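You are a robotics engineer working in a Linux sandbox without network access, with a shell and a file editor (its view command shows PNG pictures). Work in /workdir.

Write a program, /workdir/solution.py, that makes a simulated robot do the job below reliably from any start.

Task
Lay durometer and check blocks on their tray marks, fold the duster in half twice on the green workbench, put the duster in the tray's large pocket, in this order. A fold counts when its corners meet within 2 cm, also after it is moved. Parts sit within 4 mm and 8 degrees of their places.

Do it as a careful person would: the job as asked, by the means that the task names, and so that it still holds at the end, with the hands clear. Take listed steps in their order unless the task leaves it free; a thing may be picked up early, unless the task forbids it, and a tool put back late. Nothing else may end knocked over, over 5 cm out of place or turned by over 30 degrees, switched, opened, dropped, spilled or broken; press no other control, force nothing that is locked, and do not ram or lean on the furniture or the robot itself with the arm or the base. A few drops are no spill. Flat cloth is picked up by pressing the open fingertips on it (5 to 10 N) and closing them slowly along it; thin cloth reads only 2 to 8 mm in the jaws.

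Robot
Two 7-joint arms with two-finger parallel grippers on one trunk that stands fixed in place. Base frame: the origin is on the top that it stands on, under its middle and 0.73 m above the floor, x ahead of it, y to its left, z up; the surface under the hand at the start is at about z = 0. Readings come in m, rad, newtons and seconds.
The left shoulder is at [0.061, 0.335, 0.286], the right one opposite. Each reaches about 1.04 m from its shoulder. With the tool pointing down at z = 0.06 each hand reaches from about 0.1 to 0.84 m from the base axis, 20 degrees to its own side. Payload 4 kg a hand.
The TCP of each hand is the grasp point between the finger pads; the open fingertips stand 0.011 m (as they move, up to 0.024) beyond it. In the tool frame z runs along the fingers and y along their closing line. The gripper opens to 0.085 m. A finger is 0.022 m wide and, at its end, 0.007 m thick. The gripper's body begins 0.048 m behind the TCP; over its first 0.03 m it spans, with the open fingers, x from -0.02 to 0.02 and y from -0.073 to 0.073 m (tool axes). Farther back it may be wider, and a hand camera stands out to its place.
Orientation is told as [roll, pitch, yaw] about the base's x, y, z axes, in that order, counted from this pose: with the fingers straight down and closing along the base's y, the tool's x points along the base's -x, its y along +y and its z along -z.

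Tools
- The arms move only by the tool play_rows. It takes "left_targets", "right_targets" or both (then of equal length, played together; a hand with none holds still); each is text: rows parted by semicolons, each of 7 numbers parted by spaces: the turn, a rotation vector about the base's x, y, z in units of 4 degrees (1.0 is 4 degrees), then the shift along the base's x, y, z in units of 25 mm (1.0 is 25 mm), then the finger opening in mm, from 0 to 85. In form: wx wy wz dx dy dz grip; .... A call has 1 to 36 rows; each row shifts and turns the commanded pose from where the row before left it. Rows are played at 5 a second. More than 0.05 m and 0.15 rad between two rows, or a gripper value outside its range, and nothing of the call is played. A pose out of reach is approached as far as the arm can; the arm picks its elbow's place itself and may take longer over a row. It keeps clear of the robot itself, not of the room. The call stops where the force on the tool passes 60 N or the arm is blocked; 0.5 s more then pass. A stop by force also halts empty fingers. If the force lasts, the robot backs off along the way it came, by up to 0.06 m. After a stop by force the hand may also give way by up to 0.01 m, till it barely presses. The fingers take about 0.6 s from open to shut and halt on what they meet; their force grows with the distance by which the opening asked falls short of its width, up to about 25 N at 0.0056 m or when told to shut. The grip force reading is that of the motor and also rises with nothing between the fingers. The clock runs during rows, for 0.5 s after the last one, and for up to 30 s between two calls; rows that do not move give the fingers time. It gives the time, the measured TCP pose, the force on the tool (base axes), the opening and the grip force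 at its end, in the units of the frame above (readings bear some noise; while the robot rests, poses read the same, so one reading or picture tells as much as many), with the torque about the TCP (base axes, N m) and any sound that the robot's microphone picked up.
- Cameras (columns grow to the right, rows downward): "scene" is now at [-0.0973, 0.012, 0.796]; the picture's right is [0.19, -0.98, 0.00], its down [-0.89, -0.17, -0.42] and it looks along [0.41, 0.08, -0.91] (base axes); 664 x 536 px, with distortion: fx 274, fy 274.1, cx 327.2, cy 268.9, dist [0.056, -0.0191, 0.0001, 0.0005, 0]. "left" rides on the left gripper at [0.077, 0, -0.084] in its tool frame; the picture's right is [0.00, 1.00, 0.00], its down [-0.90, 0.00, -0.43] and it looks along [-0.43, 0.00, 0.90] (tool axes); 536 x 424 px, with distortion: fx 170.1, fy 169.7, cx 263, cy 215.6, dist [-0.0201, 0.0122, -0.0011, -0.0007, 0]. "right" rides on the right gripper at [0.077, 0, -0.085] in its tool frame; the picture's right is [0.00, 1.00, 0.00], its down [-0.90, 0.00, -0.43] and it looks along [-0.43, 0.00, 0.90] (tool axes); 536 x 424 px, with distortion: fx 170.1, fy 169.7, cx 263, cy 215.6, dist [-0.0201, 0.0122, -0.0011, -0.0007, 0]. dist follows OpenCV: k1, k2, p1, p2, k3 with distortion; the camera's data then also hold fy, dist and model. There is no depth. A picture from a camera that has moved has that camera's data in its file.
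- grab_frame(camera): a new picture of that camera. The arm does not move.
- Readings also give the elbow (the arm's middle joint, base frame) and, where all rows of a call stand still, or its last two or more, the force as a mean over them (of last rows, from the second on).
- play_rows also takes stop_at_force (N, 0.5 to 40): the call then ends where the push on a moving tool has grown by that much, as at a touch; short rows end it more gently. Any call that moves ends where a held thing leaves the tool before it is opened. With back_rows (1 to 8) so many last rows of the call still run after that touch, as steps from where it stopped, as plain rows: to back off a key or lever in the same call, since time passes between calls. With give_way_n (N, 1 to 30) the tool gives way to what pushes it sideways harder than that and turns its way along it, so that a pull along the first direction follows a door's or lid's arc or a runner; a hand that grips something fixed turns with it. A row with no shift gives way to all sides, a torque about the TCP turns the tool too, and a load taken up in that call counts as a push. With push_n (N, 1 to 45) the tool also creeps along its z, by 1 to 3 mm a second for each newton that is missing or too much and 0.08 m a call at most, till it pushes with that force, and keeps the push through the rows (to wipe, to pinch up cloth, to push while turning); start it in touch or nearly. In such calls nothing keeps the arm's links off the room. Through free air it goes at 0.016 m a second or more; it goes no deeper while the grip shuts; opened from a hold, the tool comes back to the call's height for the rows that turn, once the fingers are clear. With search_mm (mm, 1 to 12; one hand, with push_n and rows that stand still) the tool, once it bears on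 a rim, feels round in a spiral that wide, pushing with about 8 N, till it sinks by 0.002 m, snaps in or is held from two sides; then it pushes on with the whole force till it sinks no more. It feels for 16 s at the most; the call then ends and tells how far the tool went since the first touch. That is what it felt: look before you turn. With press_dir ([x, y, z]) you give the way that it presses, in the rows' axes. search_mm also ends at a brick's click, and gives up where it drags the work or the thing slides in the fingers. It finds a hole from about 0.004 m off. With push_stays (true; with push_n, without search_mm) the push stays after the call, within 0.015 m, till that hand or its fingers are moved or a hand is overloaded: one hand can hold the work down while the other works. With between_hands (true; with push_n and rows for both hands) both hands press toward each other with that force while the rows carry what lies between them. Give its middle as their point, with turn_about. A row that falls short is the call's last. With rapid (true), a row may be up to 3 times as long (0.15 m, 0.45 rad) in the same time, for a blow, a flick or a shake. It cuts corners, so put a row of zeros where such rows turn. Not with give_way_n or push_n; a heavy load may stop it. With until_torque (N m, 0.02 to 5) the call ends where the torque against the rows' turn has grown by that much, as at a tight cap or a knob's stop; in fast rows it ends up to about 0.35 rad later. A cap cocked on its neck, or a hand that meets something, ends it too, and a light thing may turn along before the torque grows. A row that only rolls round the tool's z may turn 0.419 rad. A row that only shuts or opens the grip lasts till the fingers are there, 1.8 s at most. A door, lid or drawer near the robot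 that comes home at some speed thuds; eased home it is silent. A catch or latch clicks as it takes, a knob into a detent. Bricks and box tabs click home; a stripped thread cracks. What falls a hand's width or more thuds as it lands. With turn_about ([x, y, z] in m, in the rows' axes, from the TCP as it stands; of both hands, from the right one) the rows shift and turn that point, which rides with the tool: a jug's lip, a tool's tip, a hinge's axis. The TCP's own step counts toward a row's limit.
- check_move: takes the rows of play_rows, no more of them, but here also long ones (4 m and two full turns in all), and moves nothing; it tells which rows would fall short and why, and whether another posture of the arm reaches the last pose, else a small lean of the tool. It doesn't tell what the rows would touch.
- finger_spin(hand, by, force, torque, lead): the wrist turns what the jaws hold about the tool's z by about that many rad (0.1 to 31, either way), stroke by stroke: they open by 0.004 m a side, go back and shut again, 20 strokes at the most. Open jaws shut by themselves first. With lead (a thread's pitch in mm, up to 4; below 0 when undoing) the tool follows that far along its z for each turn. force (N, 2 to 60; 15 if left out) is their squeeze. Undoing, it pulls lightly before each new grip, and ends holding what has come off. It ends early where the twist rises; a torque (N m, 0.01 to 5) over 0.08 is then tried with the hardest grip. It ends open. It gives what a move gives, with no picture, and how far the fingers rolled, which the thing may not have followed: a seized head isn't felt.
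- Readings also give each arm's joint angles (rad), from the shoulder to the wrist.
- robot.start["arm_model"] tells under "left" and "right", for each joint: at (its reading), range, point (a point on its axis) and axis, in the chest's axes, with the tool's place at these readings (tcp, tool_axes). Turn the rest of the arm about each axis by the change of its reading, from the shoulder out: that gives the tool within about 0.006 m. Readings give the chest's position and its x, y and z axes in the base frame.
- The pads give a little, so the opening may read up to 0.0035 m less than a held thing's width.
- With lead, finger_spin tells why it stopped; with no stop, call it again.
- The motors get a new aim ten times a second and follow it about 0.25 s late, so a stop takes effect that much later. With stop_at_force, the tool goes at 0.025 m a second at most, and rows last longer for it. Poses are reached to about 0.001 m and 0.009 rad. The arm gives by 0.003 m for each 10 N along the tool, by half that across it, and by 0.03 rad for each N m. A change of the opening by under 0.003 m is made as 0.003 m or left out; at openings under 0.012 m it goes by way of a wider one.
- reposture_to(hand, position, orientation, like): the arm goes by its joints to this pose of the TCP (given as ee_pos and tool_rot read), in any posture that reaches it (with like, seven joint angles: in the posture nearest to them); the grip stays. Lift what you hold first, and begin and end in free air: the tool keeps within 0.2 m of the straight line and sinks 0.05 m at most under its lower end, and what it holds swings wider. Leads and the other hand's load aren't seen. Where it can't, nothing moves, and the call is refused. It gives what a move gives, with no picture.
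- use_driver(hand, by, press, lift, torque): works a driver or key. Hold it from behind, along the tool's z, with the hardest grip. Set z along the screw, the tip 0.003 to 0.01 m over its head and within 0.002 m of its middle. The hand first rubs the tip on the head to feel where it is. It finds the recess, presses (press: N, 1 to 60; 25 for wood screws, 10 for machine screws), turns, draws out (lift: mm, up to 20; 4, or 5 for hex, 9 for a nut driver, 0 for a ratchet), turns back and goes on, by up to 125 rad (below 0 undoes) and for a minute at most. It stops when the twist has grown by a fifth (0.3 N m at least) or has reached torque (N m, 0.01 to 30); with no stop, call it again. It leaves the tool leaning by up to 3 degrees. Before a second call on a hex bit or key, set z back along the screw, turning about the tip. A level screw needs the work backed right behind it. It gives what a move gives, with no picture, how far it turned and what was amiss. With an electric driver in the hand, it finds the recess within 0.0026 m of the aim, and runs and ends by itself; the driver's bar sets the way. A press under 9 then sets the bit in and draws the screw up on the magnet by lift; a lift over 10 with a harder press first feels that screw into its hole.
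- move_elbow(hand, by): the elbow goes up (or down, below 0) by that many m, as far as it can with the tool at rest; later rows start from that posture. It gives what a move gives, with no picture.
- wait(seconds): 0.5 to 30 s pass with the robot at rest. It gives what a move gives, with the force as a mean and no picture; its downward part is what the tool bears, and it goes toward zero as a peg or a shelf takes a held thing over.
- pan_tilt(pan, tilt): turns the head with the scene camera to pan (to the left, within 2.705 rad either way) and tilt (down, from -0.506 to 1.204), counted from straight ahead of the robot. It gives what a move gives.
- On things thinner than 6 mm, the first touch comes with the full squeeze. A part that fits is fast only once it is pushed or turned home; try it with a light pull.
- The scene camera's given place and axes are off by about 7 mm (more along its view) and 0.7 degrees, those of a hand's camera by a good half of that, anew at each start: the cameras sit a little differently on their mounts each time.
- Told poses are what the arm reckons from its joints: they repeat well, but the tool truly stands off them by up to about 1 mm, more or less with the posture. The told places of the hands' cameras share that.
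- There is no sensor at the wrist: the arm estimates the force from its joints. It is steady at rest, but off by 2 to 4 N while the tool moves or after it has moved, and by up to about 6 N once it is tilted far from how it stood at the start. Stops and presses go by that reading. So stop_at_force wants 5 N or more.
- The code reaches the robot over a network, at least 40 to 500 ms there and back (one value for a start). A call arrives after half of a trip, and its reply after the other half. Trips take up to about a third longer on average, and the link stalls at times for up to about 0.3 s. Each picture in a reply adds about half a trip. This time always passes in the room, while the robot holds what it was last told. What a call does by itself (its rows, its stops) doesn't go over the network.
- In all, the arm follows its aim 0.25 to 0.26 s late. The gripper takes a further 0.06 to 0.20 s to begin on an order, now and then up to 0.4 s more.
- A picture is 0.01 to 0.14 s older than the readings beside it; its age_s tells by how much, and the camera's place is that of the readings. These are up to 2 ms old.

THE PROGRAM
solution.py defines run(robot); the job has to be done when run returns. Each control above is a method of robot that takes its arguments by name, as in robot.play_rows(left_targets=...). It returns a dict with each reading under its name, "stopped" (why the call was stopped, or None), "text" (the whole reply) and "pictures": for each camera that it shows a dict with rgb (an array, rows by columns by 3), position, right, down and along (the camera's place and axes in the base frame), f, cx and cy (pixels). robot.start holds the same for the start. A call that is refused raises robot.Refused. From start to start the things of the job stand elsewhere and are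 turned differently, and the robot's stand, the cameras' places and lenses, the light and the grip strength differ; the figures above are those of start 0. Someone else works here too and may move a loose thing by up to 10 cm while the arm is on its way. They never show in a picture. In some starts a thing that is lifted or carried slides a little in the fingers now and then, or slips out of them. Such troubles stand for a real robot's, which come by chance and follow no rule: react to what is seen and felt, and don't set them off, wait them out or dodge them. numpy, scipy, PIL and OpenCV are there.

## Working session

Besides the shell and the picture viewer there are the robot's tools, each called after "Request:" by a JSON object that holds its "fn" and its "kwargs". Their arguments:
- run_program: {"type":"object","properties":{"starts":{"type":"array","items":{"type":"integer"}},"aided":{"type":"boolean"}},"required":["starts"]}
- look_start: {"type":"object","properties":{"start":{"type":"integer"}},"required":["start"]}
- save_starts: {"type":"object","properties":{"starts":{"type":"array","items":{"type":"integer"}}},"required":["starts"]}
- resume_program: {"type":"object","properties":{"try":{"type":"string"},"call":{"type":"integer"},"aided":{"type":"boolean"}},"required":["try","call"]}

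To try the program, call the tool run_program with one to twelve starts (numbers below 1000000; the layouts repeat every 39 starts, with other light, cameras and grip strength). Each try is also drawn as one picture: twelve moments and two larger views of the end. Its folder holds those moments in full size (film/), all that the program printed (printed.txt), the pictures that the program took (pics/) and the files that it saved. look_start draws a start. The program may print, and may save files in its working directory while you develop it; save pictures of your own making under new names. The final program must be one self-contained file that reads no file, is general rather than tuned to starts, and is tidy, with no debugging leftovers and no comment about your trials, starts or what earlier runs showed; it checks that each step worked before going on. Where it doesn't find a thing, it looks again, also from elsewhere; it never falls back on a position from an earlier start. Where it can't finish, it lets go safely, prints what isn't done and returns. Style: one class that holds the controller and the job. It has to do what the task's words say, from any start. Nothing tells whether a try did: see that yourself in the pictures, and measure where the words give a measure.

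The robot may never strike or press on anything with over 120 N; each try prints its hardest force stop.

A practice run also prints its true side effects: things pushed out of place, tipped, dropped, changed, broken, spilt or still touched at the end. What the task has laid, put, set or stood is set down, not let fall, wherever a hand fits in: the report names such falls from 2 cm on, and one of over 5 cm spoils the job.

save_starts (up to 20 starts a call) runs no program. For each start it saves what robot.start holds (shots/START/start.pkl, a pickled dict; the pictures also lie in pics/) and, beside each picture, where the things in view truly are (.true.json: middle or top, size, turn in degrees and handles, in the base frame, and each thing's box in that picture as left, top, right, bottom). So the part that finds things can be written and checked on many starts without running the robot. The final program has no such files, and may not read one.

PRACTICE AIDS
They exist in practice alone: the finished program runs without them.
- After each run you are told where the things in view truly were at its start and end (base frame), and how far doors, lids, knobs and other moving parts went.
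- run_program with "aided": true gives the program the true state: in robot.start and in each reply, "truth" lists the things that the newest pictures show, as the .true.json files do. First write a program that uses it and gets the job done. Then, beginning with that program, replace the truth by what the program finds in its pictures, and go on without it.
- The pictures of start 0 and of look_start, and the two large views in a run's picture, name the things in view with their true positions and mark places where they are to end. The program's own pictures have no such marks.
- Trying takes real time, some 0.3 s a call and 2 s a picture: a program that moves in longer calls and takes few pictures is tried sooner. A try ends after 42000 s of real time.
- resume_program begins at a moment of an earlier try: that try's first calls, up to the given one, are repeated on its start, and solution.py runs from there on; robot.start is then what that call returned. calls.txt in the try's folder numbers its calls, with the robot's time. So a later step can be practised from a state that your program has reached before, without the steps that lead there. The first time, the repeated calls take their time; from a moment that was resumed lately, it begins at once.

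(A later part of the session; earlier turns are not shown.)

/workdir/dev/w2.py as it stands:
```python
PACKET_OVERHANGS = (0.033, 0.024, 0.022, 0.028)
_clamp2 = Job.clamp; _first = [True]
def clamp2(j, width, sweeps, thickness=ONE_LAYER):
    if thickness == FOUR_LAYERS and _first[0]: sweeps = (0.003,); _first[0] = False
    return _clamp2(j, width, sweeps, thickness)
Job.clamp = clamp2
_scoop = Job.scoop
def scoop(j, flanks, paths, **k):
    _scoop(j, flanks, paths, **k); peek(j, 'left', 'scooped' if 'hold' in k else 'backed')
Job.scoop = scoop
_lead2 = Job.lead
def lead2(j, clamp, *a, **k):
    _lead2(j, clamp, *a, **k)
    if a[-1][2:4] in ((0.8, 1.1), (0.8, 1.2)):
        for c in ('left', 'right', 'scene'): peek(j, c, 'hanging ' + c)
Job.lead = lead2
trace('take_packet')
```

Request:
{"fn": "run_program", "kwargs": {"starts": [2035,2053,2061,3004,3008,3015,3022,3026,3030,3034,3038,3041], "aided": true}}

```text
start 2035: the program ran to its end; ended at 522 s after 245 calls; force stops 0; side effects: none; picture: runs/074_start2035/film.png
truly, at the start (base frame, m): dial durometer middle [0.422, -0.378, 0.012], turned -93.0 degrees; check block middle [0.534, -0.198, 0.01], turned 164.0 degrees; check block middle [0.218, -0.328, 0.01], turned 52.0 degrees; check block middle [0.478, -0.198, 0.01], turned -149.0 degrees; duster middle [0.397, -0.001, 0.017], its own corners [[0.485, -0.051, 0.027], [0.494, 0.058, 0.018], [0.374, 0.154, 0.001], [0.355, -0.081, 0.001]], 36% lying open; green workbench top [0.27, 0.083, 0.0], turned 90.0 degrees; tray's large pocket top [0.367, 0.345, 0.008], turned 90.0 degrees; wooden kit tray middle [0.41, 0.345, 0.015], turned 90.0 degrees
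truly, at the end (base frame, m): dial durometer middle [0.518, 0.291, 0.023], turned 90.0 degrees; check block middle [0.517, 0.366, 0.021], turned 90.0 degrees; check block middle [0.517, 0.404, 0.021], turned 90.0 degrees; check block middle [0.517, 0.442, 0.021], turned 90.0 degrees; duster middle [0.364, 0.351, 0.012], its own corners [[0.443, 0.42, 0.015], [0.435, 0.426, 0.009], [0.435, 0.426, 0.01], [0.44, 0.416, 0.009]], 24% lying open; green workbench top [0.27, 0.083, 0.0], turned 90.0 degrees; tray's large pocket top [0.367, 0.345, 0.008], turned 90.0 degrees; wooden kit tray middle [0.41, 0.345, 0.015], turned 90.0 degrees
truly, parts that move: stapler arm turns from 0 (shut) to 9 (open) degrees: -0 at the start, -0 to -0 on the way, -0 at the end
yellow: it is not in the fingers
blue: the fingers missed it

start 2053: the program ran to its end; ended at 612 s after 291 calls; force stops 0; side effects: none; picture: runs/074_start2053/film.png
truly, at the start (base frame, m): dial durometer middle [0.489, -0.342, 0.012], turned 23.0 degrees; check block middle [0.538, -0.211, 0.01], turned -134.0 degrees; check block middle [0.237, -0.142, 0.01], turned 72.0 degrees; check block middle [0.58, -0.286, 0.01], turned 168.0 degrees; duster middle [0.393, -0.009, 0.02], its own corners [[0.476, -0.036, 0.031], [0.423, 0.062, 0.001], [0.368, 0.119, 0.001], [0.347, -0.108, 0.003]], 26% lying open; green workbench top [0.27, 0.083, 0.0], turned 90.0 degrees; tray's large pocket top [0.367, 0.345, 0.008], turned 90.0 degrees; wooden kit tray middle [0.41, 0.345, 0.015], turned 90.0 degrees
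truly, at the end (base frame, m): dial durometer middle [0.517, 0.29, 0.023], turned 89.0 degrees; check block middle [0.517, 0.366, 0.021], turned 90.0 degrees; check block middle [0.517, 0.404, 0.021], turned 90.0 degrees; check block middle [0.517, 0.441, 0.021], turned 90.0 degrees; duster middle [0.37, 0.345, 0.013], its own corners [[0.442, 0.418, 0.009], [0.444, 0.425, 0.01], [0.446, 0.423, 0.01], [0.442, 0.425, 0.009]], 25% lying open; green workbench top [0.27, 0.083, 0.0], turned 90.0 degrees; tray's large pocket top [0.367, 0.345, 0.008], turned 90.0 degrees; wooden kit tray middle [0.41, 0.345, 0.015], turned 90.0 degrees
truly, parts that move: stapler arm turns from 0 (shut) to 9 (open) degrees: -0 at the start, -0 to -0 on the way, -0 at the end
durometer: it is not in the fingers

start 2061: the program ran to its end; ended at 512 s after 281 calls; force stops 0; side effects: none; picture: runs/074_start2061/film.png
truly, at the start (base frame, m): dial durometer middle [0.34, -0.356, 0.012], turned 116.0 degrees; check block middle [0.439, -0.26, 0.01], turned -27.0 degrees; check block middle [0.257, -0.219, 0.01], turned 22.0 degrees; check block middle [0.439, -0.337, 0.01], turned -144.0 degrees; duster middle [0.297, -0.008, 0.021], its own corners [[0.395, -0.012, 0.018], [0.337, 0.088, 0.022], [0.319, 0.066, 0.004], [0.282, -0.119, 0.001]], 25% lying open; green workbench top [0.17, 0.083, 0.0], turned 90.0 degrees; tray's large pocket top [0.267, 0.345, 0.008], turned 90.0 degrees; wooden kit tray middle [0.31, 0.345, 0.015], turned 90.0 degrees
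truly, at the end (base frame, m): dial durometer middle [0.418, 0.29, 0.023], turned 90.0 degrees; check block middle [0.417, 0.366, 0.021], turned 90.0 degrees; check block middle [0.417, 0.403, 0.021], turned 90.0 degrees; check block middle [0.416, 0.442, 0.021], turned 90.0 degrees; duster middle [0.267, 0.346, 0.011], its own corners [[0.344, 0.42, 0.014], [0.347, 0.424, 0.01], [0.342, 0.425, 0.009], [0.343, 0.424, 0.009]], 26% lying open; green workbench top [0.17, 0.083, 0.0], turned 90.0 degrees; tray's large pocket top [0.267, 0.345, 0.008], turned 90.0 degrees; wooden kit tray middle [0.31, 0.345, 0.015], turned 90.0 degrees
durometer: it is not in the fingers
yellow: it is not in the fingers
yellow: the fingers missed it
yellow: the fingers missed it

start 3004: the program ran to its end; ended at 416 s after 232 calls; force stops 0; side effects: none; picture: runs/074_start3004/film.png
truly, at the start (base frame, m): dial durometer middle [0.224, -0.269, 0.012], turned -125.0 degrees; check block middle [0.483, -0.281, 0.01], turned 13.0 degrees; check block middle [0.556, -0.269, 0.01], turned -35.0 degrees; check block middle [0.371, -0.202, 0.01], turned 148.0 degrees; duster middle [0.405, -0.044, 0.018], its own corners [[0.502, -0.046, 0.021], [0.406, 0.041, 0.001], [0.3, 0.073, 0.001], [0.411, -0.181, 0.001]], 36% lying open; green workbench top [0.27, 0.083, 0.0], turned 90.0 degrees; tray's large pocket top [0.367, 0.345, 0.008], turned 90.0 degrees; wooden kit tray middle [0.41, 0.345, 0.015], turned 90.0 degrees
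truly, at the end (base frame, m): dial durometer middle [0.518, 0.29, 0.023], turned 90.0 degrees; check block middle [0.517, 0.366, 0.021], turned 90.0 degrees; check block middle [0.517, 0.404, 0.021], turned 90.0 degrees; check block middle [0.516, 0.441, 0.021], turned 90.0 degrees; duster middle [0.37, 0.341, 0.011], its own corners [[0.442, 0.419, 0.025], [0.439, 0.409, 0.012], [0.439, 0.419, 0.009], [0.443, 0.424, 0.02]], 25% lying open; green workbench top [0.27, 0.083, 0.0], turned 90.0 degrees; tray's large pocket top [0.367, 0.345, 0.008], turned 90.0 degrees; wooden kit tray middle [0.41, 0.345, 0.015], turned 90.0 degrees
truly, parts that move: stapler arm turns from 0 (shut) to 9 (open) degrees: -0 at the start, -0 to -0 on the way, -0 at the end
duster: the hands were stopped

start 3008: the program ran to its end; ended at 817 s after 387 calls; force stops 0; side effects: none; picture: runs/074_start3008/film.png
truly, at the start (base frame, m): dial durometer middle [0.396, -0.267, 0.012], turned -164.0 degrees; check block middle [0.279, -0.371, 0.01], turned 172.0 degrees; check block middle [0.433, -0.072, 0.01], turned 152.0 degrees; check block middle [0.513, -0.305, 0.01], turned 175.0 degrees; duster middle [0.301, 0.092, 0.02], its own corners [[0.393, 0.083, 0.004], [0.363, 0.17, 0.02], [0.298, 0.221, 0.003], [0.284, 0.012, 0.002]], 32% lying open; green workbench top [0.22, 0.133, 0.0], turned 90.0 degrees; tray's large pocket top [0.317, 0.395, 0.008], turned 90.0 degrees; wooden kit tray middle [0.36, 0.395, 0.015], turned 90.0 degrees
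truly, at the end (base frame, m): dial durometer middle [0.468, 0.34, 0.023], turned 90.0 degrees; check block middle [0.467, 0.416, 0.021], turned 90.0 degrees; check block middle [0.468, 0.454, 0.021], turned 90.0 degrees; check block middle [0.467, 0.492, 0.021], turned 90.0 degrees; duster middle [0.352, -0.05, 0.003], its own corners [[0.528, 0.1, 0.001], [0.485, -0.228, 0.006], [0.268, -0.133, 0.004], [0.25, 0.062, 0.002]], 87% lying open; green workbench top [0.22, 0.133, 0.0], turned 90.0 degrees; tray's large pocket top [0.317, 0.395, 0.008], turned 90.0 degrees; wooden kit tray middle [0.36, 0.395, 0.015], turned 90.0 degrees
truly, parts that move: stapler arm turns from 0 (shut) to 9 (open) degrees: -0 at the start, -0 to -0 on the way, -0 at the end
blue: the fingers missed it
duster: its corner does not hang over the bench's edge
duster: zero-size array to reduction operation maximum which has no identity
duster: its corner does not hang over the bench's edge
duster: its corner does not hang over the bench's edge
duster: zero-size array to reduction operation maximum which has no identity
duster: its corner does not hang over the bench's edge
 hand in paths)
           ~~~~~~~~~^^^^^^^^^^^^^^^^^
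  File "solution.py", line 1817, in limited
    if j.state['t'] > end: raise Enough()
                           ^^^^^^^^^^^^^^
<run_path>.Enough

start 3015: the program ran to its end; ended at 399 s after 214 calls; force stops 0; side effects: none; picture: runs/074_start3015/film.png
truly, at the start (base frame, m): dial durometer middle [0.463, -0.309, 0.012], turned 39.0 degrees; check block middle [0.276, -0.277, 0.01], turned -57.0 degrees; check block middle [0.354, -0.186, 0.01], turned 173.0 degrees; check block middle [0.321, -0.339, 0.01], turned 22.0 degrees; duster middle [0.281, 0.08, 0.021], its own corners [[0.385, 0.063, 0.001], [0.286, 0.169, 0.001], [0.327, 0.143, 0.039], [0.276, 0.001, 0.001]], 26% lying open; green workbench top [0.22, 0.132, 0.0], turned 90.0 degrees; tray's large pocket top [0.317, 0.395, 0.008], turned 90.0 degrees; wooden kit tray middle [0.36, 0.395, 0.015], turned 90.0 degrees
truly, at the end (base frame, m): dial durometer middle [0.468, 0.34, 0.023], turned 89.0 degrees; check block middle [0.467, 0.415, 0.021], turned 90.0 degrees; check block middle [0.467, 0.452, 0.021], turned 90.0 degrees; check block middle [0.466, 0.49, 0.021], turned 90.0 degrees; duster middle [0.32, 0.394, 0.011], its own corners [[0.394, 0.474, 0.011], [0.393, 0.472, 0.01], [0.394, 0.468, 0.016], [0.397, 0.472, 0.015]], 26% lying open; green workbench top [0.22, 0.132, 0.0], turned 90.0 degrees; tray's large pocket top [0.317, 0.395, 0.008], turned 90.0 degrees; wooden kit tray middle [0.36, 0.395, 0.015], turned 90.0 degrees

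start 3022: the program ran to its end; ended at 414 s after 212 calls; force stops 0; side effects: none; picture: runs/074_start3022/film.png
truly, at the start (base frame, m): dial durometer middle [0.439, -0.252, 0.012], turned 132.0 degrees; check block middle [0.458, -0.131, 0.01], turned 39.0 degrees; check block middle [0.434, -0.353, 0.01], turned -68.0 degrees; check block middle [0.311, -0.282, 0.01], turned 52.0 degrees; duster middle [0.263, -0.015, 0.021], its own corners [[0.334, -0.056, 0.029], [0.305, 0.046, 0.001], [0.306, 0.067, 0.001], [0.232, -0.103, 0.001]], 22% lying open; green workbench top [0.22, 0.083, 0.0], turned 90.0 degrees; tray's large pocket top [0.317, 0.345, 0.008], turned 90.0 degrees; wooden kit tray middle [0.36, 0.345, 0.015], turned 90.0 degrees
truly, at the end (base frame, m): dial durometer middle [0.468, 0.291, 0.023], turned 90.0 degrees; check block middle [0.467, 0.365, 0.021], turned 90.0 degrees; check block middle [0.468, 0.404, 0.021], turned 90.0 degrees; check block middle [0.468, 0.441, 0.021], turned 90.0 degrees; duster middle [0.321, 0.349, 0.01], its own corners [[0.401, 0.425, 0.01], [0.395, 0.423, 0.009], [0.398, 0.42, 0.015], [0.401, 0.425, 0.011]], 25% lying open; green workbench top [0.22, 0.083, 0.0], turned 90.0 degrees; tray's large pocket top [0.317, 0.345, 0.008], turned 90.0 degrees; wooden kit tray middle [0.36, 0.345, 0.015], turned 90.0 degrees
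yellow: the fingers missed it

start 3026: the program ran to its end; ended at 892 s after 384 calls; force stops 0; side effects: none; picture: runs/074_start3026/film.png
truly, at the start (base frame, m): dial durometer middle [0.468, -0.364, 0.012], turned 12.0 degrees; check block middle [0.291, -0.229, 0.01], turned -11.0 degrees; check block middle [0.333, -0.303, 0.01], turned 102.0 degrees; check block middle [0.265, -0.38, 0.01], turned -74.0 degrees; duster middle [0.311, -0.094, 0.02], its own corners [[0.409, -0.111, 0.028], [0.341, -0.015, 0.001], [0.247, 0.049, 0.002], [0.295, -0.196, 0.001]], 33% lying open; green workbench top [0.22, 0.033, 0.0], turned 90.0 degrees; tray's large pocket top [0.317, 0.295, 0.008], turned 90.0 degrees; wooden kit tray middle [0.36, 0.295, 0.015], turned 90.0 degrees
truly, at the end (base frame, m): dial durometer middle [0.468, 0.239, 0.023], turned 90.0 degrees; duster middle [0.43, -0.048, 0.002], its own corners [[0.27, 0.031, 0.002], [0.268, 0.031, 0.001], [0.584, 0.027, -0.014], [0.591, 0.028, -0.009]], 49% lying open; green workbench top [0.22, 0.033, 0.0], turned 90.0 degrees; wooden kit tray middle [0.36, 0.295, 0.015], turned 90.0 degrees
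blue: it does not go into its recess
duster: its corners were not caught
duster: its corners were not caught
duster: its corners were not caught
duster: its corners were not caught
duster: its layers do not come into the fingers together
duster: it is not in the fingers
duster: no other corner shows
 hand in paths)
           ~~~~~~~~~^^^^^^^^^^^^^^^^^
  File "solution.py", line 1817, in limited
    if j.state['t'] > end: raise Enough()
                           ^^^^^^^^^^^^^^
<run_path>.Enough

start 3030: the program ran to its end; ended at 530 s after 300 calls; force stops 0; side effects: none; picture: runs/074_start3030/film.png
truly, at the start (base frame, m): dial durometer middle [0.466, -0.346, 0.012], turned 78.0 degrees; check block middle [0.558, -0.229, 0.01], turned -36.0 degrees; check block middle [0.224, -0.204, 0.01], turned -119.0 degrees; check block middle [0.499, -0.163, 0.01], turned -67.0 degrees; duster middle [0.379, -0.078, 0.02], its own corners [[0.478, -0.089, 0.023], [0.384, -0.005, 0.001], [0.312, 0.032, 0.001], [0.373, -0.188, 0.001]], 29% lying open; green workbench top [0.27, 0.083, 0.0], turned 90.0 degrees; tray's large pocket top [0.367, 0.345, 0.008], turned 90.0 degrees; wooden kit tray middle [0.41, 0.345, 0.015], turned 90.0 degrees
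truly, at the end (base frame, m): dial durometer middle [0.518, 0.29, 0.023], turned 90.0 degrees; check block middle [0.517, 0.366, 0.021], turned 90.0 degrees; check block middle [0.517, 0.404, 0.021], turned 90.0 degrees; check block middle [0.517, 0.442, 0.021], turned 90.0 degrees; duster middle [0.37, 0.347, 0.011], its own corners [[0.442, 0.426, 0.017], [0.447, 0.423, 0.015], [0.442, 0.416, 0.021], [0.444, 0.425, 0.017]], 26% lying open; green workbench top [0.27, 0.083, 0.0], turned 90.0 degrees; tray's large pocket top [0.367, 0.345, 0.008], turned 90.0 degrees; wooden kit tray middle [0.41, 0.345, 0.015], turned 90.0 degrees
truly, parts that move: stapler arm turns from 0 (shut) to 9 (open) degrees: -0 at the start, -0 to -0 on the way, -0 at the end
durometer: it does not go into its recess
yellow: it is not in the fingers
yellow: it is not in the fingers
red: it is not in the fingers
red: it does not go into its recess
duster: its corners were not caught

start 3034: the program ran to its end; ended at 451 s after 227 calls; force stops 0; side effects: none; picture: runs/074_start3034/film.png
truly, at the start (base frame, m): dial durometer middle [0.346, -0.279, 0.012], turned 36.0 degrees; check block middle [0.453, -0.045, 0.01], turned 39.0 degrees; check block middle [0.394, -0.372, 0.01], turned -82.0 degrees; check block middle [0.448, -0.104, 0.01], turned -98.0 degrees; duster middle [0.364, 0.054, 0.021], its own corners [[0.448, 0.025, 0.024], [0.402, 0.137, 0.007], [0.355, 0.18, 0.001], [0.35, -0.022, 0.001]], 28% lying open; green workbench top [0.22, 0.133, 0.0], turned 90.0 degrees; tray's large pocket top [0.317, 0.395, 0.008], turned 90.0 degrees; wooden kit tray middle [0.36, 0.395, 0.015], turned 90.0 degrees
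truly, at the end (base frame, m): dial durometer middle [0.467, 0.339, 0.023], turned 90.0 degrees; check block middle [0.468, 0.415, 0.021], turned 90.0 degrees; check block middle [0.468, 0.454, 0.021], turned 90.0 degrees; check block middle [0.466, 0.491, 0.021], turned 90.0 degrees; duster middle [0.323, 0.396, 0.012], its own corners [[0.401, 0.47, 0.012], [0.403, 0.469, 0.009], [0.374, 0.47, 0.009], [0.396, 0.47, 0.018]], 24% lying open; green workbench top [0.22, 0.133, 0.0], turned 90.0 degrees; tray's large pocket top [0.317, 0.395, 0.008], turned 90.0 degrees; wooden kit tray middle [0.36, 0.395, 0.015], turned 90.0 degrees
blue: it does not go into its recess

start 3038: the program ran to its end; ended at 508 s after 237 calls; force stops 0; side effects: none; picture: runs/074_start3038/film.png
truly, at the start (base frame, m): dial durometer middle [0.383, -0.288, 0.012], turned -71.0 degrees; check block middle [0.53, -0.229, 0.01], turned 120.0 degrees; check block middle [0.388, -0.396, 0.01], turned 158.0 degrees; check block middle [0.466, -0.262, 0.01], turned 173.0 degrees; duster middle [0.279, 0.033, 0.02], its own corners [[0.376, 0.045, 0.023], [0.275, 0.113, 0.001], [0.304, 0.107, 0.008], [0.287, -0.088, 0.001]], 25% lying open; green workbench top [0.22, 0.083, 0.0], turned 90.0 degrees; tray's large pocket top [0.317, 0.345, 0.008], turned 90.0 degrees; wooden kit tray middle [0.36, 0.345, 0.015], turned 90.0 degrees
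truly, at the end (base frame, m): dial durometer middle [0.469, 0.291, 0.023], turned 90.0 degrees; check block middle [0.467, 0.364, 0.021], turned 90.0 degrees; check block middle [0.467, 0.403, 0.021], turned 90.0 degrees; check block middle [0.467, 0.441, 0.021], turned 90.0 degrees; duster middle [0.318, 0.347, 0.011], its own corners [[0.394, 0.423, 0.012], [0.395, 0.424, 0.009], [0.393, 0.424, 0.01], [0.394, 0.427, 0.01]], 26% lying open; green workbench top [0.22, 0.083, 0.0], turned 90.0 degrees; tray's large pocket top [0.317, 0.345, 0.008], turned 90.0 degrees; wooden kit tray middle [0.36, 0.345, 0.015], turned 90.0 degrees

start 3041: the program ran to its end; ended at 550 s after 262 calls; force stops 0; side effects: none; picture: runs/074_start3041/film.png
truly, at the start (base frame, m): dial durometer middle [0.188, -0.373, 0.012], turned -168.0 degrees; check block middle [0.429, -0.419, 0.01], turned -56.0 degrees; check block middle [0.355, -0.245, 0.01], turned -150.0 degrees; check block middle [0.42, -0.295, 0.01], turned 167.0 degrees; duster middle [0.399, -0.038, 0.02], its own corners [[0.478, -0.093, 0.017], [0.486, 0.047, 0.025], [0.427, -0.019, 0.05], [0.355, -0.103, 0.001]], 28% lying open; green workbench top [0.22, 0.033, 0.0], turned 90.0 degrees; tray's large pocket top [0.317, 0.295, 0.008], turned 90.0 degrees; wooden kit tray middle [0.36, 0.295, 0.015], turned 90.0 degrees
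truly, at the end (base frame, m): dial durometer middle [0.467, 0.24, 0.023], turned 90.0 degrees; check block middle [0.468, 0.316, 0.021], turned 90.0 degrees; check block middle [0.467, 0.353, 0.021], turned 90.0 degrees; check block middle [0.467, 0.39, 0.021], turned 90.0 degrees; duster middle [0.324, 0.298, 0.011], its own corners [[0.396, 0.373, 0.009], [0.396, 0.374, 0.009], [0.397, 0.369, 0.021], [0.384, 0.355, 0.009]], 25% lying open; green workbench top [0.22, 0.033, 0.0], turned 90.0 degrees; tray's large pocket top [0.317, 0.295, 0.008], turned 90.0 degrees; wooden kit tray middle [0.36, 0.295, 0.015], turned 90.0 degrees
truly, parts that move: stapler arm turns from 0 (shut) to 9 (open) degrees: -0 at the start, -0 to -0 on the way, -0 at the end
blue: it is not in the fingers
```

```bash
cd /workdir; cat src/[a-y]_*.py > solution.py; for d in runs/074_*; do echo "== $d $(grep '^done' $d/log.txt)"; awk '/find_tray_by_parts/{p=1} p' $d/log.txt | grep -E 'checked|peek (scooped|backed|landed)|peek hanging left|SETBACK' | sed -E 's/ F\[[^]]*\]//g; s/gaps.*max/max/; s/open [0-9.]+ //' | cut -c1-210 | head -18; done
```

```text
== runs/074_start2035 done 521.6 3364.721743822098
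468 checked S((388 -32) (156 174) a-4 b(1 7 4 3) E0.25) crease 2.9 view69 (322 52 10) (316 45 1) (314 51 1) (326 55 2) top 0.03  max 14
490 peek scooped view72 (645 42 16) (636 44 14) (642 47 17) (648 40 14) top 0.029  max 12 l(638 47 17) w3.1 r(638 -104 14) w2.8
494 peek hanging left view73 (583 33 218) (582 39 214) (583 40 218) (584 30 218) top 0.224  max 10 l(581 40 217) w3.1 r(581 -97 217) w2.8
500 peek hanging left view76 (273 405 236) (272 411 232) (273 412 236) (274 402 236) top 0.244  max 10 l(272 412 236) w3.1 r(272 274 237) w2.8
506 peek landed view79 (431 405 37) (423 408 37) (425 410 40) (432 405 35) top 0.046  max 9 l(425 409 40) w3.1 r(426 278 41) w2.8
518 checked S((360 349) (161 157) a-2 b(10 13 5 1) E0.23) crease 1.5 view80 (443 420 15) (435 426 9) (435 426 10) (440 416 9) top 0.037  max 11
== runs/074_start2053 done 611.5 3549.2101814746857
556 checked S((389 -32) (169 170) a0 b(2 9 5 1) E0.26) crease 2.6 view92 (315 48 1) (310 44 4) (315 49 6) (309 44 3) top 0.016  max 8
580 peek scooped view95 (647 35 6) (646 46 15) (650 43 12) (645 45 12) top 0.019  max 14 l(638 48 15) w3.6 r(638 -107 15) w4.4
583 peek hanging left view96 (585 23 214) (584 34 222) (585 30 222) (584 35 219) top 0.229  max 13 l(582 40 218) w3.2 r(582 -100 216) w4.4
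589 peek hanging left view99 (277 403 233) (276 414 240) (277 410 241) (276 415 237) top 0.25  max 13 l(274 420 237) w3.2 r(275 279 237) w4.4
596 peek landed view102 (435 410 28) (435 415 40) (438 413 35) (433 415 36) top 0.046  max 13 l(427 418 40) w3.6 r(427 281 40) w4.4
609 checked S((365 342) (168 166) a0 b(8 8 4 3) E0.26) crease 1.9 view103 (442 418 9) (444 425 10) (446 423 10) (442 425 9) top 0.033  max 7
== runs/074_start2061 done 512.4 3183.264034509659
464 checked S((290 -25) (168 172) a-2 b(2 5 2 1) E0.27) crease 2.4 view78 (217 58 10) (212 63 2) (211 60 2) (212 58 1) top 0.015  max 10
484 peek scooped view81 (546 44 16) (550 49 18) (547 49 17) (544 46 15) top 0.018  max 7 l(539 48 16) w3.6 r(539 -110 14) w4.8
487 peek hanging left view82 (485 35 219) (487 37 225) (486 38 222) (486 36 219) top 0.225  max 6 l(483 41 216) w3.3 r(482 -104 216) w3.9
492 peek hanging left view85 (177 410 238) (179 412 245) (178 414 242) (178 412 238) top 0.245  max 7 l(175 416 236) w3.3 r(176 272 237) w3.9
498 peek landed view88 (335 410 38) (337 413 43) (334 414 42) (332 412 39) top 0.043  max 6 l(327 412 40) w3.3 r(328 275 41) w3.9
509 checked S((266 343) (164 165) a0 b(8 5 1 5) E0.25) crease 1.7 view89 (344 420 14) (347 424 10) (342 425 9) (343 424 9) top 0.023  max 7
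== runs/074_start3004 done 416.2 2941.446627855301
372 checked S((392 -34) (166 168) a-1 b(1 4 2 1) E0.26) crease 2.6 view65 (315 44 13) (314 46 1) (314 50 1) (313 49 7) top 0.016  max 13
392 peek scooped view68 (648 48 16) (641 33 5) (633 41 9) (650 51 18) top 0.018  max 23 l(638 50 16) w3.7 r(638 -107 14) w4.8
395 peek hanging left view69 (584 37 222) (583 27 206) (580 40 205) (585 42 225) top 0.226  max 24 l(582 44 216) w3.2 r(582 -100 216) w4.4
399 peek hanging left view72 (276 407 242) (275 397 226) (272 410 225) (276 412 244) top 0.247  max 23 l(274 414 236) w3.2 r(275 268 237) w3.9
404 peek landed view75 (436 408 40) (430 400 23) (421 405 30) (435 411 44) top 0.044  max 24 l(427 410 40) w3.7 r(427 273 40) w4.4
414 checked S((365 337) (165 165) a4 b(4 9 2 7) E0.25) crease 2.0 view76 (442 419 25) (439 409 12) (439 419 9) (443 424 20) top 0.025  max 17
== runs/074_start3008 done 816.7 6448.086153268814
== runs/074_start3015 done 399.3 2950.764466524124
355 checked S((339 -28) (166 167) a-0 b(2 2 3 1) E0.25) crease 1.7 view62 (257 55 1) (260 50 1) (267 52 9) (263 57 9) top 0.014  max 13
375 peek scooped view65 (602 47 16) (599 44 14) (602 41 14) (607 46 16) top 0.017  max 8 l(590 46 15) w3.2 r(589 -109 15) w4.4
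378 peek hanging left view66 (536 33 225) (536 31 221) (535 27 221) (538 28 227) top 0.227  max 7 l(532 38 216) w3.2 r(532 -101 217) w4.0
382 peek hanging left view69 (227 456 245) (227 454 241) (226 450 241) (228 452 247) top 0.249  max 7 l(224 462 236) w3.2 r(224 321 238) w4.0
387 peek landed view72 (386 460 42) (385 459 38) (389 455 36) (391 458 40) top 0.042  max 8 l(376 459 39) w3.2 r(377 324 41) w4.0
397 checked S((317 390) (161 164) a0 b(5 6 1 8) E0.24) crease 1.2 view73 (394 474 11) (393 472 10) (394 468 16) (397 472 15) top 0.02  max 7
== runs/074_start3022 done 413.7 2809.201545715332
366 checked S((341 -34) (165 170) a-4 b(0 3 2 0) E0.26) crease 2.4 view63 (263 56 1) (264 49 1) (270 52 10) (268 57 5) top 0.014  max 12
387 peek scooped view66 (605 50 14) (596 47 12) (604 44 12) (606 47 13) top 0.025  max 10 l(589 50 14) w3.2 r(587 -109 12) w6.7
390 peek hanging left view67 (538 35 227) (535 37 220) (536 31 223) (537 32 226) top 0.227  max 8 l(531 43 217) w3.2 r(530 -104 216) w6.1
395 peek hanging left view70 (229 409 247) (227 411 239) (227 405 242) (229 406 245) top 0.248  max 8 l(224 418 236) w3.2 r(225 270 236) w6.1
400 peek landed view73 (392 413 40) (384 412 37) (393 409 35) (394 411 38) top 0.04  max 10 l(378 414 39) w3.2 r(377 274 38) w6.1
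411 checked S((316 346) (165 163) a-1 b(8 7 4 3) E0.24) crease 1.7 view74 (401 425 10) (395 423 9) (398 420 15) (401 425 11) top 0.021  max 7
== runs/074_start3026 done 891.9 6819.144087076187
450 checked S((340 -42) (169 169) a-1 b(2 9 2 1) E0.26) crease 4.0 view66 (267 41 1) (264 41 2) (264 38 3) (262 28 5) top 0.017  max 14
472 peek scooped view69 (597 22 15) (599 25 17) (596 26 18) (586 29 19) top 0.022  max 13 l(588 26 17) w2.7 r(588 -124 13) w6.5
477 peek backed view70 (590 24 -20) (595 27 -17) (595 29 -12) (590 31 5) top 0.015  max 25 l(584 59 84) w70.4 r(585 -154 87) w70.0
477 clamp [0.1650 [0.0030] 0.0029] SETBACK its corners were not caught 
488 checked S((421 -50) (169 171) a-1 b(7 2 1 1) E0.27) crease 2.6 view71 (502 24 1) (503 28 2) (500 29 3) (491 31 6) top 0.015  max 13
507 peek scooped view74 (589 24 15) (589 28 18) (587 29 19) (578 31 20) top 0.022  max 13 l(588 28 17) w2.7 r(587 -124 16) w4.1
511 peek backed view75 (586 26 -11) (590 30 -5) (589 32 -1) (581 33 7) top 0.014  max 19 l(585 61 84) w70.7 r(585 -156 85) w70.4
511 clamp [0.1650 [0.0000] 0.0029] SETBACK its corners were not caught 
524 checked S((421 -48) (169 170) a-1 b(6 4 2 2) E0.26) crease 2.2 view76 (502 27 1) (502 31 2) (500 32 3) (491 33 6) top 0.014  max 13
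543 peek scooped view79 (585 25 14) (584 29 17) (582 30 18) (576 30 18) top 0.02  max 11 l(589 29 18) w2.7 r(588 -124 16) w3.7
547 peek backed view80 (582 28 -10) (585 32 -4) (584 33 -1) (578 33 6) top 0.014  max 17 l(585 63 84) w70.0 r(584 -154 84) w70.0
547 clamp [0.1650 [0.0000] 0.0029] SETBACK its corners were not caught 
558 checked S((421 -48) (168 170) a0 b(6 3 1 1) E0.26) crease 1.4 view81 (501 29 1) (500 33 2) (498 34 3) (491 34 6) top 0.014  max 12
576 peek scooped view84 (592 26 15) (591 30 18) (589 31 19) (584 31 19) top 0.022  max 10 l(588 28 17) w2.7 r(588 -125 15) w4.1
580 peek backed view85 (587 28 -12) (591 33 -5) (591 34 -2) (586 34 7) top 0.014  max 19 l(585 62 83) w70.0 r(584 -156 85) w70.4
580 clamp [0.1650 [0.0000] 0.0029] SETBACK its corners were not caught 
592 checked S((420 -48) (169 170) a1 b(6 3 0 1) E0.26) crease 1.7 view86 (500 30 1) (499 34 1) (497 34 3) (491 35 5) top 0.014  max 11
592 take_packet [] SETBACK its layers do not come into the fingers together 
== runs/074_start3030 done 530.3 3413.1543118953705
457 checked S((392 -32) (166 168) a-6 b(2 0 4 1) E0.26) crease 2.9 view80 (317 62 3) (321 57 1) (337 58 9) (328 58 5) top 0.015  max 21
477 peek scooped view83 (645 41 8) (640 46 -21) (652 42 10) (653 47 13) top 0.027  max 36 l(640 49 14) w2.4 r(639 -108 12) w3.6
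480 peek backed view84 (641 45 -38) (625 42 -45) (647 38 -36) (645 44 -36) top 0.013  max 24 l(634 81 86) w70.4 r(636 -141 88) w70.0
480 clamp [0.1650 [0.0030] 0.0029] SETBACK its corners were not caught 
490 checked S((491 -33) (167 168) a1 b(6 3 1 1) E0.26) crease 1.5 view85 (567 48 7) (570 46 8) (570 40 8) (568 47 8) top 0.013  max 8
506 peek scooped view88 (639 48 14) (643 45 12) (642 41 11) (640 48 14) top 0.022  max 8 l(639 49 15) w3.2 r(639 -110 17) w3.6
508 peek hanging left view89 (582 41 215) (584 35 218) (582 34 214) (581 41 216) top 0.22  max 7 l(582 42 218) w2.7 r(582 -102 216) w3.2
512 peek hanging left view92 (273 416 234) (276 410 236) (273 409 232) (273 416 235) top 0.242  max 7 l(274 417 236) w2.7 r(275 273 238) w3.2
517 peek landed view95 (435 412 38) (440 411 37) (438 407 33) (435 412 39) top 0.044  max 8 l(436 413 41) w2.7 r(436 277 44) w3.6
528 checked S((367 345) (162 164) a1 b(5 4 2 5) E0.24) crease 1.8 view96 (442 426 17) (447 423 15) (442 416 21) (444 425 17) top 0.023  max 10
== runs/074_start3034 done 450.8 3324.8590116500854
404 checked S((338 -31) (169 168) a-4 b(0 4 4 1) E0.26) crease 2.3 view65 (264 58 3) (263 57 1) (266 55 1) (264 52 15) top 0.015  max 14
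425 peek scooped view68 (604 45 17) (605 46 15) (577 39 10) (601 46 18) top 0.019  max 29 l(588 46 16) w3.5 r(589 -109 15) w4.5
428 peek hanging left view69 (538 30 227) (539 29 226) (529 39 203) (536 32 225) top 0.227  max 27 l(532 40 216) w3.2 r(531 -101 216) w4.5
433 peek hanging left view72 (229 453 246) (231 452 246) (223 462 222) (228 455 244) top 0.248  max 27 l(225 463 235) w3.2 r(225 321 237) w4.5
438 peek landed view75 (394 458 41) (392 460 40) (367 457 32) (390 458 42) top 0.042  max 28 l(377 460 40) w3.5 r(378 324 40) w4.5
448 checked S((319 394) (164 161) a-0 b(8 5 3 5) E0.24) crease 2.3 view76 (401 470 12) (403 469 9) (374 470 9) (396 470 18) top 0.031  max 29
== runs/074_start3038 done 508.1 3319.9226155281067
448 checked S((340 -33) (168 168) a-2 b(1 0 2 1) E0.26) crease 2.8 view64 (263 45 12) (264 48 1) (261 51 1) (259 51 11) top 0.014  max 12
471 peek scooped view67 (596 47 17) (596 44 13) (600 45 15) (599 50 18) top 0.018  max 8 l(587 49 17) w3.2 r(589 -107 15) w4.3
474 peek hanging left view68 (533 36 221) (536 32 219) (536 32 221) (535 37 225) top 0.225  max 7 l(531 42 216) w3.2 r(533 -100 215) w4.1
480 peek hanging left view71 (227 410 239) (229 406 237) (229 406 239) (228 411 243) top 0.245  max 7 l(225 416 235) w3.2 r(228 272 237) w4.1
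487 peek landed view74 (386 409 39) (386 409 36) (387 409 37) (386 412 42) top 0.042  max 6 l(378 412 40) w3.2 r(379 275 40) w4.1
498 checked S((315 344) (162 164) a1 b(7 9 0 7) E0.24) crease 2.2 view75 (394 423 12) (395 424 9) (393 424 10) (394 427 10) top 0.022  max 4
== runs/074_start3041 done 550.3 4298.220503091812
501 checked S((340 -44) (168 169) a-1 b(1 5 4 1) E0.26) crease 3.1 view73 (264 37 3) (260 38 2) (263 34 12) (266 35 2) top 0.017  max 11
523 peek scooped view76 (591 31 14) (600 31 14) (601 26 15) (586 10 1) top 0.016  max 28 l(588 31 15) w4.0 r(588 -127 12) w7.2
527 peek hanging left view77 (535 24 219) (537 20 224) (536 17 222) (533 9 199) top 0.224  max 27 l(533 28 216) w3.2 r(533 -121 216) w6.0
532 peek hanging left view80 (226 364 239) (227 360 244) (226 357 242) (224 349 219) top 0.244  max 27 l(224 368 235) w3.2 r(224 219 236) w6.0
538 peek landed view83 (381 363 40) (388 361 41) (390 358 38) (377 351 19) top 0.043  max 26 l(377 362 40) w3.6 r(377 225 42) w4.8
547 checked S((321 296) (162 164) a1 b(11 4 3 2) E0.24) crease 1.7 view84 (396 373 9) (396 374 9) (397 369 21) (384 355 9) top 0.021  max 22
```

```bash
cd /workdir; for d in runs/074_*; do echo "$d $(grep -E '^[0-9]+ peek scooped' $d/log.txt | sed -E 's/.* w([0-9.]+) F.* w([0-9.]+) F.*/\1\/\2/' | tr '\n' ' ') | $(grep find_far_edge $d/log.txt | cut -d'>' -f2)"; done; awk '/PARTS DONE/{p=1} p' runs/074_start3008/log.txt | grep -v -E '^ +(File|\^|~|r = |try|return|self|side|j\.)' | sed -E 's/ F\[[^]]*\]//g' | cut -c1-230 | head -70
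```

```text
runs/074_start2035 1.7/1.7 2.0/2.0 3.1/2.8  |  None 0.6205 [0.62]
runs/074_start2053 1.7/1.7 2.3/2.3 3.6/4.4  |  None 0.6210 [0.62]
runs/074_start2061 1.5/1.5 2.4/2.1 3.6/4.8  |  None 0.5215 [0.52]
runs/074_start3004 1.6/1.6 2.1/2.1 3.7/4.8  |  None 0.6205 [0.62]
runs/074_start3008  |  None 0.6240 [0.57]
runs/074_start3015 1.5/1.5 2.5/2.1 3.2/4.4  |  None 0.5710 [0.57]
runs/074_start3022 1.6/1.6 1.9/1.9 3.2/6.7  |  None 0.5700 [0.57]
runs/074_start3026 1.7/1.7 2.0/2.7 2.7/6.5 2.7/4.1 2.7/3.7 2.7/4.1 1.7/1.7  |  None 0.5705 [0.57]
runs/074_start3030 1.5/1.2 1.5/2.4 2.4/3.6 3.2/3.6  |  None 0.6210 [0.62]
runs/074_start3034 1.6/1.6 2.4/2.4 3.5/4.5  |  None 0.5705 [0.57]
runs/074_start3038 1.6/1.6 2.4/1.9 3.2/4.3  |  None 0.5705 [0.57]
runs/074_start3041 1.6/1.6 2.4/2.4 4.0/7.2  |  None 0.5710 [0.57]
PARTS DONE 190.1 652.2710652351379
194 find_far_edge [] -> None 0.6240 [0.57]
197 outline_in_tray [view42] -> None view42 (393 83 4) (363 170 20) (298 221 3) (284 12 2) open 0.32 top 0.06 gaps  max 0
197 whole_outline [] -> E0.33 view43 (393 83 4) (363 170 20) (298 221 3) (284 12 2) open 0.32 top 0.06
203 sheet [[0.298, 0.096]] -> S((277 90) (180 204) a-43 b(24 11 40 10) E0.31) view44 (393 83 4) (363 170 20) (298 221 3) (284 12 2) open 0.32 top 0.06 gaps  max 0
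211 gather [{r:Pi(271 -12 y2.99 w52)} {r:-0.0014}] -> None l(421 441 221) w39.6 r(272 -11 26) w4.8
220 whole_outline [] -> E0.44 view45 (453 -197 9) (337 -55 3) (263 -124 1) (365 -369 0) open 0.39 top 0.05
220 trail [E0.31 ..] -> C(380 -61 in-94 a0 b0) 
226 examine [{l:C(380 -61 in-94 a0 b0)}] -> {l:C(340 -55 in-62 a49 b27)} view47 (453 -197 9) (337 -55 3) (263 -124 1) (365 -369 0) open 0.39 top 0.051
232 gather [{l:Pi(367 -105 y3.64 w52)} {l:-0.0012}] -> None l(367 -104 26) w2.8 r(360 -380 44) w2.0
239 tauten [0.4300] -> 0.3157 l(420 70 361) w2.8 r(421 -252 363) w2.0
254 examine [{r:C(464 -85 in-169 a0 b0)}] -> {r:C(464 -85 in-174 a93 b0)} view49 (433 -65 2) (249 59 19) (467 -84 1) (313 -240 2) open 0.4 top 0.042
260 gather [{r:Pi(409 -92 y4.82 w52)} {r:-0.0008}] -> None l(250 59 45) w2.8 r(409 -92 26) w1.6
260 drape [C(380 -61 in-94 a0 b0)] -> None 
268 tauten [0.2560] -> 0.2400 l(420 94 375) w2.8 r(419 -153 374) w1.6
282 sheet [[0.38, -0.03]] -> S((377 -39) (283 258) a4 b(35 1 4 31) E0.63) view50 (456 9 1) (259 77 24) (272 -169 9) (538 -121 5) open 0.62 top 0.037 gaps  max 0
282 best_side [E0.63] -> {l:C(537 -120 in147 a90 b30) r:C(244 -188 in53 a84 b4)} 
286 examine [{l:C(537 -120 in147 a90 b30) r:C(244 -188 in53 a84 b4)}] -> {l:C(536 -120 in150 a96 b3) r:C(246 -186 in52 a82 b7)} view52 (456 9 1) (259 77 24) (272 -169 9) (538 -121 5) open 0.62 top 0.037
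292 gather [{l:Pi(488 -92 y1.05 w52) r:Pi(281 -142 y2.48 w52)} {l:-0.0012 r:-0.0014}] -> None l(487 -92 25) w2.0 r(281 -142 25) w2.4
300 tauten [0.2560] -> 0.2134 l(420 79 373) w2.4 r(419 -140 372) w2.4
313 sheet [[0.38, -0.03]] -> S((380 -46) (326 323) a-0 b(4 14 32 12) E0.94) view53 (543 117 1) (518 -203 20) (209 -159 1) (223 100 18) open 0.93 top 0.024 gaps  max 0
313 best_side [E0.94] -> {l:C(542 112 in-140 a90 b14) r:C(526 -210 in129 a92 b11)} 
317 examine [{l:C(545 114 in-135 a90 b4) r:C(542 -209 in135 a90 b12)}] -> {l:C(541 115 in-135 a91 b2) r:C(528 -195 in135 a105 b13)} view55 (543 117 1) (518 -203 20) (209 -159 1) (223 100 18) open 0.93 top 0.024
326 spread [{l:Pi(497 72 y2.35 w85) r:Pi(485 -150 y3.92 w85)} 0.0400 14.0000] -> None l(527 102 71) w85.2 r(515 -182 70) w85.2
329 sheet [[0.38, -0.046]] -> S((394 -67) (329 332) a-1 b(4 12 13 1) E1.00) view56 (561 97 1) (552 -236 10) (223 -213 1) (242 87 19) open 0.97 top 0.019 gaps  max 0
329 best_side [E1.00] -> {l:C(559 94 in-137 a94 b1) r:C(557 -236 in135 a90 b1)} 
329 spread_out [] -> {l:[0.561, 0.095] r:[0.555, -0.238]} 
337 shift_sheet [{l:[0.561, 0.095] r:[0.555, -0.238]} 0.0210] -> None 
338 overhang [left [0.624, 0.135]] SETBACK its corner does not hang over the bench's edge 
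338 clamp [0.3300 [0.0050 0.0020] 0.0007] SETBACK its corner does not hang over the bench's edge 
338 fold_sheet [0.0120] SETBACK its corner does not hang over the bench's edge 
344 put_down [] -> None 
344 outline_in_tray [view58] -> None view58 (573 140 -68) (586 -190 -74) (317 -183 1) (324 118 19) open 0.77 top 0.019 gaps  max 0
344 whole_outline [] -> E0.77 view59 (573 140 -68) (586 -190 -74) (317 -183 1) (324 118 19) open 0.77 top 0.019
349 sheet [[0.461, -0.036]] -> S((445 -29) (254 329) a-0 b(1 12 8 1) E0.77) view60 (573 140 -68) (586 -190 -74) (317 -183 1) (324 118 19) open 0.77 top 0.019 gaps  max 0
349 best_side [E0.77] -> {l:C(571 136 in-135 a90 b2) r:C(572 -193 in135 a90 b1)} 
353 examine [{l:C(571 136 in-135 a90 b2) r:C(572 -193 in135 a90 b1)}] -> {l:C(575 137 in-135 a91 b1) r:C(579 -192 in135 a88 b3)} view62 (573 140 -68) (586 -190 -74) (317 -183 1) (324 118 19) open 0.77 top 0.019
359 gather [{l:Pi(536 98 y2.36 w52) r:Pi(539 -152 y3.93 w52)} {l:-0.0014 r:-0.0013}] -> None l(537 99 25) w1.6 r(540 -152 26) w2.4
378 sheet [[0.38, -0.03]] -> S((334 -40) (243 333) a-4 b(17 29 30 5) E0.71) view64 (291 41 2) (271 -139 19) (444 -206 8) (458 111 1) open 0.71 top 0.034 gaps  max 0
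378 best_side [E0.71] -> {l:C(454 106 in-138 a96 b13) r:C(443 -209 in134 a90 b15)} 
381 examine [{l:C(454 106 in-138 a96 b13) r:C(443 -209 in134 a90 b15)}] -> {l:C(456 110 in-138 a108 b3) r:C(441 -207 in132 a99 b6)} view66 (291 41 2) (271 -139 19) (444 -206 8) (458 111 1) open 0.71 top 0.034
387 gather [{l:Pi(414 72 y2.31 w52) r:Pi(404 -165 y3.87 w52)} {l:-0.0014 r:-0.0013}] -> None l(416 73 25) w2.4 r(406 -165 26) w2.0
394 tauten [0.2560] -> 0.2477 l(418 96 372) w2.4 r(419 -157 372) w1.6
407 sheet [[0.38, -0.03]] -> S((371 -37) (325 332) a-4 b(2 25 29 6) E0.98) view67 (543 122 1) (515 -208 11) (225 -152 31) (232 108 24) open 0.94 top 0.031 gaps  max 0
407 best_side [E0.98] -> {l:C(541 119 in-136 a89 b2) r:C(516 -210 in132 a90 b8)} 
407 spread_out [] -> {l:[0.542, 0.118] r:[0.518, -0.213]} 
415 shift_sheet [{l:[0.542, 0.118] r:[0.518, -0.213]} 0.0180] -> None 
417 overhang [left [0.624, 0.135]] SETBACK zero-size array to reduction operation maximum which has no identity Traceback (most recent call last):
ValueError: zero-size array to reduction operation maximum which has no identity

417 clamp [0.3300 [0.0050 0.0020] 0.0007] SETBACK zero-size array to reduction operation maximum which has no identity Traceback (most recent call last):
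    flanks = {hand: self.overhang(hand, guess) for hand, guess in guesses.items()}
ValueError: zero-size array to reduction operation maximum which has no identity

417 fold_sheet [0.0140] SETBACK zero-size array to reduction operation maximum which has no identity Traceback (most recent call last):
    clamp = self.clamp(SIDE, (0.005, 0.002))
    flanks = {hand: self.overhang(hand, guess) for hand, guess in guesses.items()}
ValueError: zero-size array to reduction operation maximum which has no identity

423 put_down [] -> None 
423 outline_in_tray [view69] -> None view69 (580 139 -67) (587 -190 -64) (318 -180 17) (332 110 24) open 0.78 top 0.024 gaps  max 0
423 whole_outline [] -> E0.79 view70 (580 139 -67) (587 -190 -64) (318 -180 17) (332 110 24) open 0.78 top 0.024
428 sheet [[0.461, -0.037]] -> S((441 -31) (263 333) a0 b(4 24 13 3) E0.79) view71 (580 139 -67) (587 -190 -64) (318 -180 17) (332 110 24) open 0.78 top 0.024 gaps  max 0
428 best_side [E0.79] -> {l:C(570 133 in-135 a90 b2) r:C(572 -195 in134 a88 b4)} 
431 examine [{l:C(570 133 in-135 a90 b2) r:C(572 -195 in134 a88 b4)}] -> {l:C(574 136 in-135 a89 b2) r:C(580 -194 in136 a89 b4)} view73 (580 139 -67) (587 -190 -64) (318 -180 17) (332 110 24) open 0.78 top 0.024
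437 gather [{l:Pi(535 96 y2.36 w52) r:Pi(540 -155 y3.95 w52)} {l:-0.0016 r:-0.0014}] -> None l(535 98 25) w2.0 r(541 -155 25) w2.0
456 sheet [[0.38, -0.03]] -> S((331 -6) (264 331) a7 b(21 53 16 12) E0.77) view75 (297 107 2) (177 -149 2) (477 -144 2) (430 162 1) open 0.74 top 0.033 gaps  max 0
456 best_side [E0.77] -> {l:C(429 158 in-126 a101 b12) r:C(474 -146 in146 a90 b27)} 
459 examine [{l:C(429 158 in-126 a101 b12) r:C(474 -146 in146 a90 b27)}] -> {l:C(429 162 in-125 a112 b3) r:C(475 -145 in143 a98 b4)} view77 (297 107 2) (177 -149 2) (477 -144 2) (430 162 1) open 0.74 top 0.033
465 gather [{l:Pi(396 116 y2.53 w52) r:Pi(430 -111 y4.07 w52)} {l:-0.0012 r:-0.0009}] -> None l(397 116 25) w2.4 r(431 -111 25) w2.0
```

```bash
cd /workdir; cat dev/lv.py; cat dev/lp.py | head -30; sed -n 215,243p src/d_vision.py; grep -n "def look_at" -B12 -A10 src/d_vision.py
```

```text
from lib import *
cols,w=int(sys.argv[1]),int(sys.argv[2]); ims=[];lab=[]
for f in sys.argv[3:]:
    j,v,d=lookv(f); im=d['picture']['rgb'][:,:,::-1].copy()
    for du in [t for t in d.get('truth',[]) if t['name']=='duster']:
        for k,q in enumerate(project(v,np.array(du['own_corners']))): cv2.circle(im,tuple(np.round(q).astype(int)),3,(255,0,0),1)
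    ims.append(im[:380,90:610] if im.shape[1]>600 else im[:350]); lab.append(f.replace('start','').replace('look_','')[:-4])
cv2.imwrite('/workdir/v/a.png',mont(ims,cols,w,lab))
# zoom of the pleat between the fingers: lp.py cols RUN/S/N ...
from lib import *
cols=int(sys.argv[1]); ims=[];lab=[]
for f in sys.argv[2:]:
    r,s,n=f.split('/')[:3]; j,v,d=lookv('%s_start%s/look_%03d.pkl'%(r,s,int(n)))
    im=d['picture']['rgb'][:,:,::-1][170:330,173:353]
    im=cv2.resize(im,None,fx=2.4,fy=2.4,interpolation=cv2.INTER_CUBIC)
    ims.append(im); lab.append(f+' w%.1f'%(1000*d['state'][d['camera']+'_width']))
cv2.imwrite('/workdir/v/a.png',mont(ims,cols,432,lab))

    def part(self, view, name, near, reach=0.12):
        if near.shape is ASKEW[name]:
            return self.askew(view, name, near, reach / 2)
        if name == "durometer":
            return self.durometer(view, near.point, near.base, reach)
        upright = self.square(view, name, near.point, near.base, BLOCK, reach)
        reach = distance(upright.point, near.point) - 0.02 if upright else reach
        return reach > 0 and self.tumbled(view, name, near, reach) or upright

    def mark(self, view, name, near, reach=0.12):
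        if name == "durometer":
            return self.keyhole(view, near, reach)
        return self.square(view, name, near, RECESS_FLOOR, BLOCK._replace(height=0.0), reach)

    # ------------------------------------------------------------- overview

    def overview(self, view, z=0.01):
        return plan_view(view, (0.3, 0.0), (0.5, 0.85), z, 0.003)

    def bench_top(self, plan):
        red, green, blue = np.moveaxis(cv2.blur(plan.rgb, (3, 3)), -1, 0)
        return grown(plan, (green - red > 0.036) & (green - blue > 0.1) & (green > 0.42), -0.009)

    def find_bench(self, view):
        plan = self.overview(view, 0.0)
        points = plan.grid[np.any(patches(plan, self.bench_top(plan), 0.015), axis=0)]
        self.bench = rectangle((points.min(0) + points.max(0)) / 2, np.ptp(points, axis=0) / 2 + 0.012, 0.0)

25-        now, axis, options = self.pose(hand)[3], -normal(towards(self.azimuth(hand, point))), []
26-        for turn in self.easy_yaw(hand, point) + np.linspace(-2.2, 2.2, 15) if yaw is None else [yaw]:
27-            for lean in sorted(np.arange(-0.7, 0.71, 0.1), key=abs):
28-                axes = attitude(turn, lean * axis)
29-                beside = at(point, 0.0) - ahead * axes[:, 0]
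30-                position = beside + axes[:, 2] * (z - beside[2]) / axes[2, 2]
31-                strain = self.strain(hand, position, lean * axis)
32-                options.append((100 * strain + abs(lean) + 0.1 * abs(turn - now), way(position, turn, None, lean * axis)))
33-                if strain == 0:
34-                    break
35-        return min(options, key=lambda option: option[0])[1]
36-
37:    def look_at(self, hand, point, z, yaw=None, ahead=CAMERA_OFFSET):
38-        """Takes a picture of the point with one hand, while the other makes room."""
39-        other = HANDS[hand == "left"]
40-        self.travel({hand: self.viewpoint(hand, point, z, yaw, ahead), **self.parking(other)})
41-        return self.look(hand)
42-
43-    def calibrate(self, hand, point, z):
44-        """Finds how the hand's camera sits on its mount, from labels at height z seen from several sides."""
45-        easy, sightings = self.easy_yaw(hand, point), []
46-        stations = [(-1.9, 0.02, 0.10), (-0.9, 0.11, 0.08), (0.0, 0.02, 0.14), (0.9, 0.077, 0.08), (1.9, 0.05, 0.10)]
47-        for turn, ahead, height in stations[::1 if self.pose(hand)[3] < easy else -1]:
```

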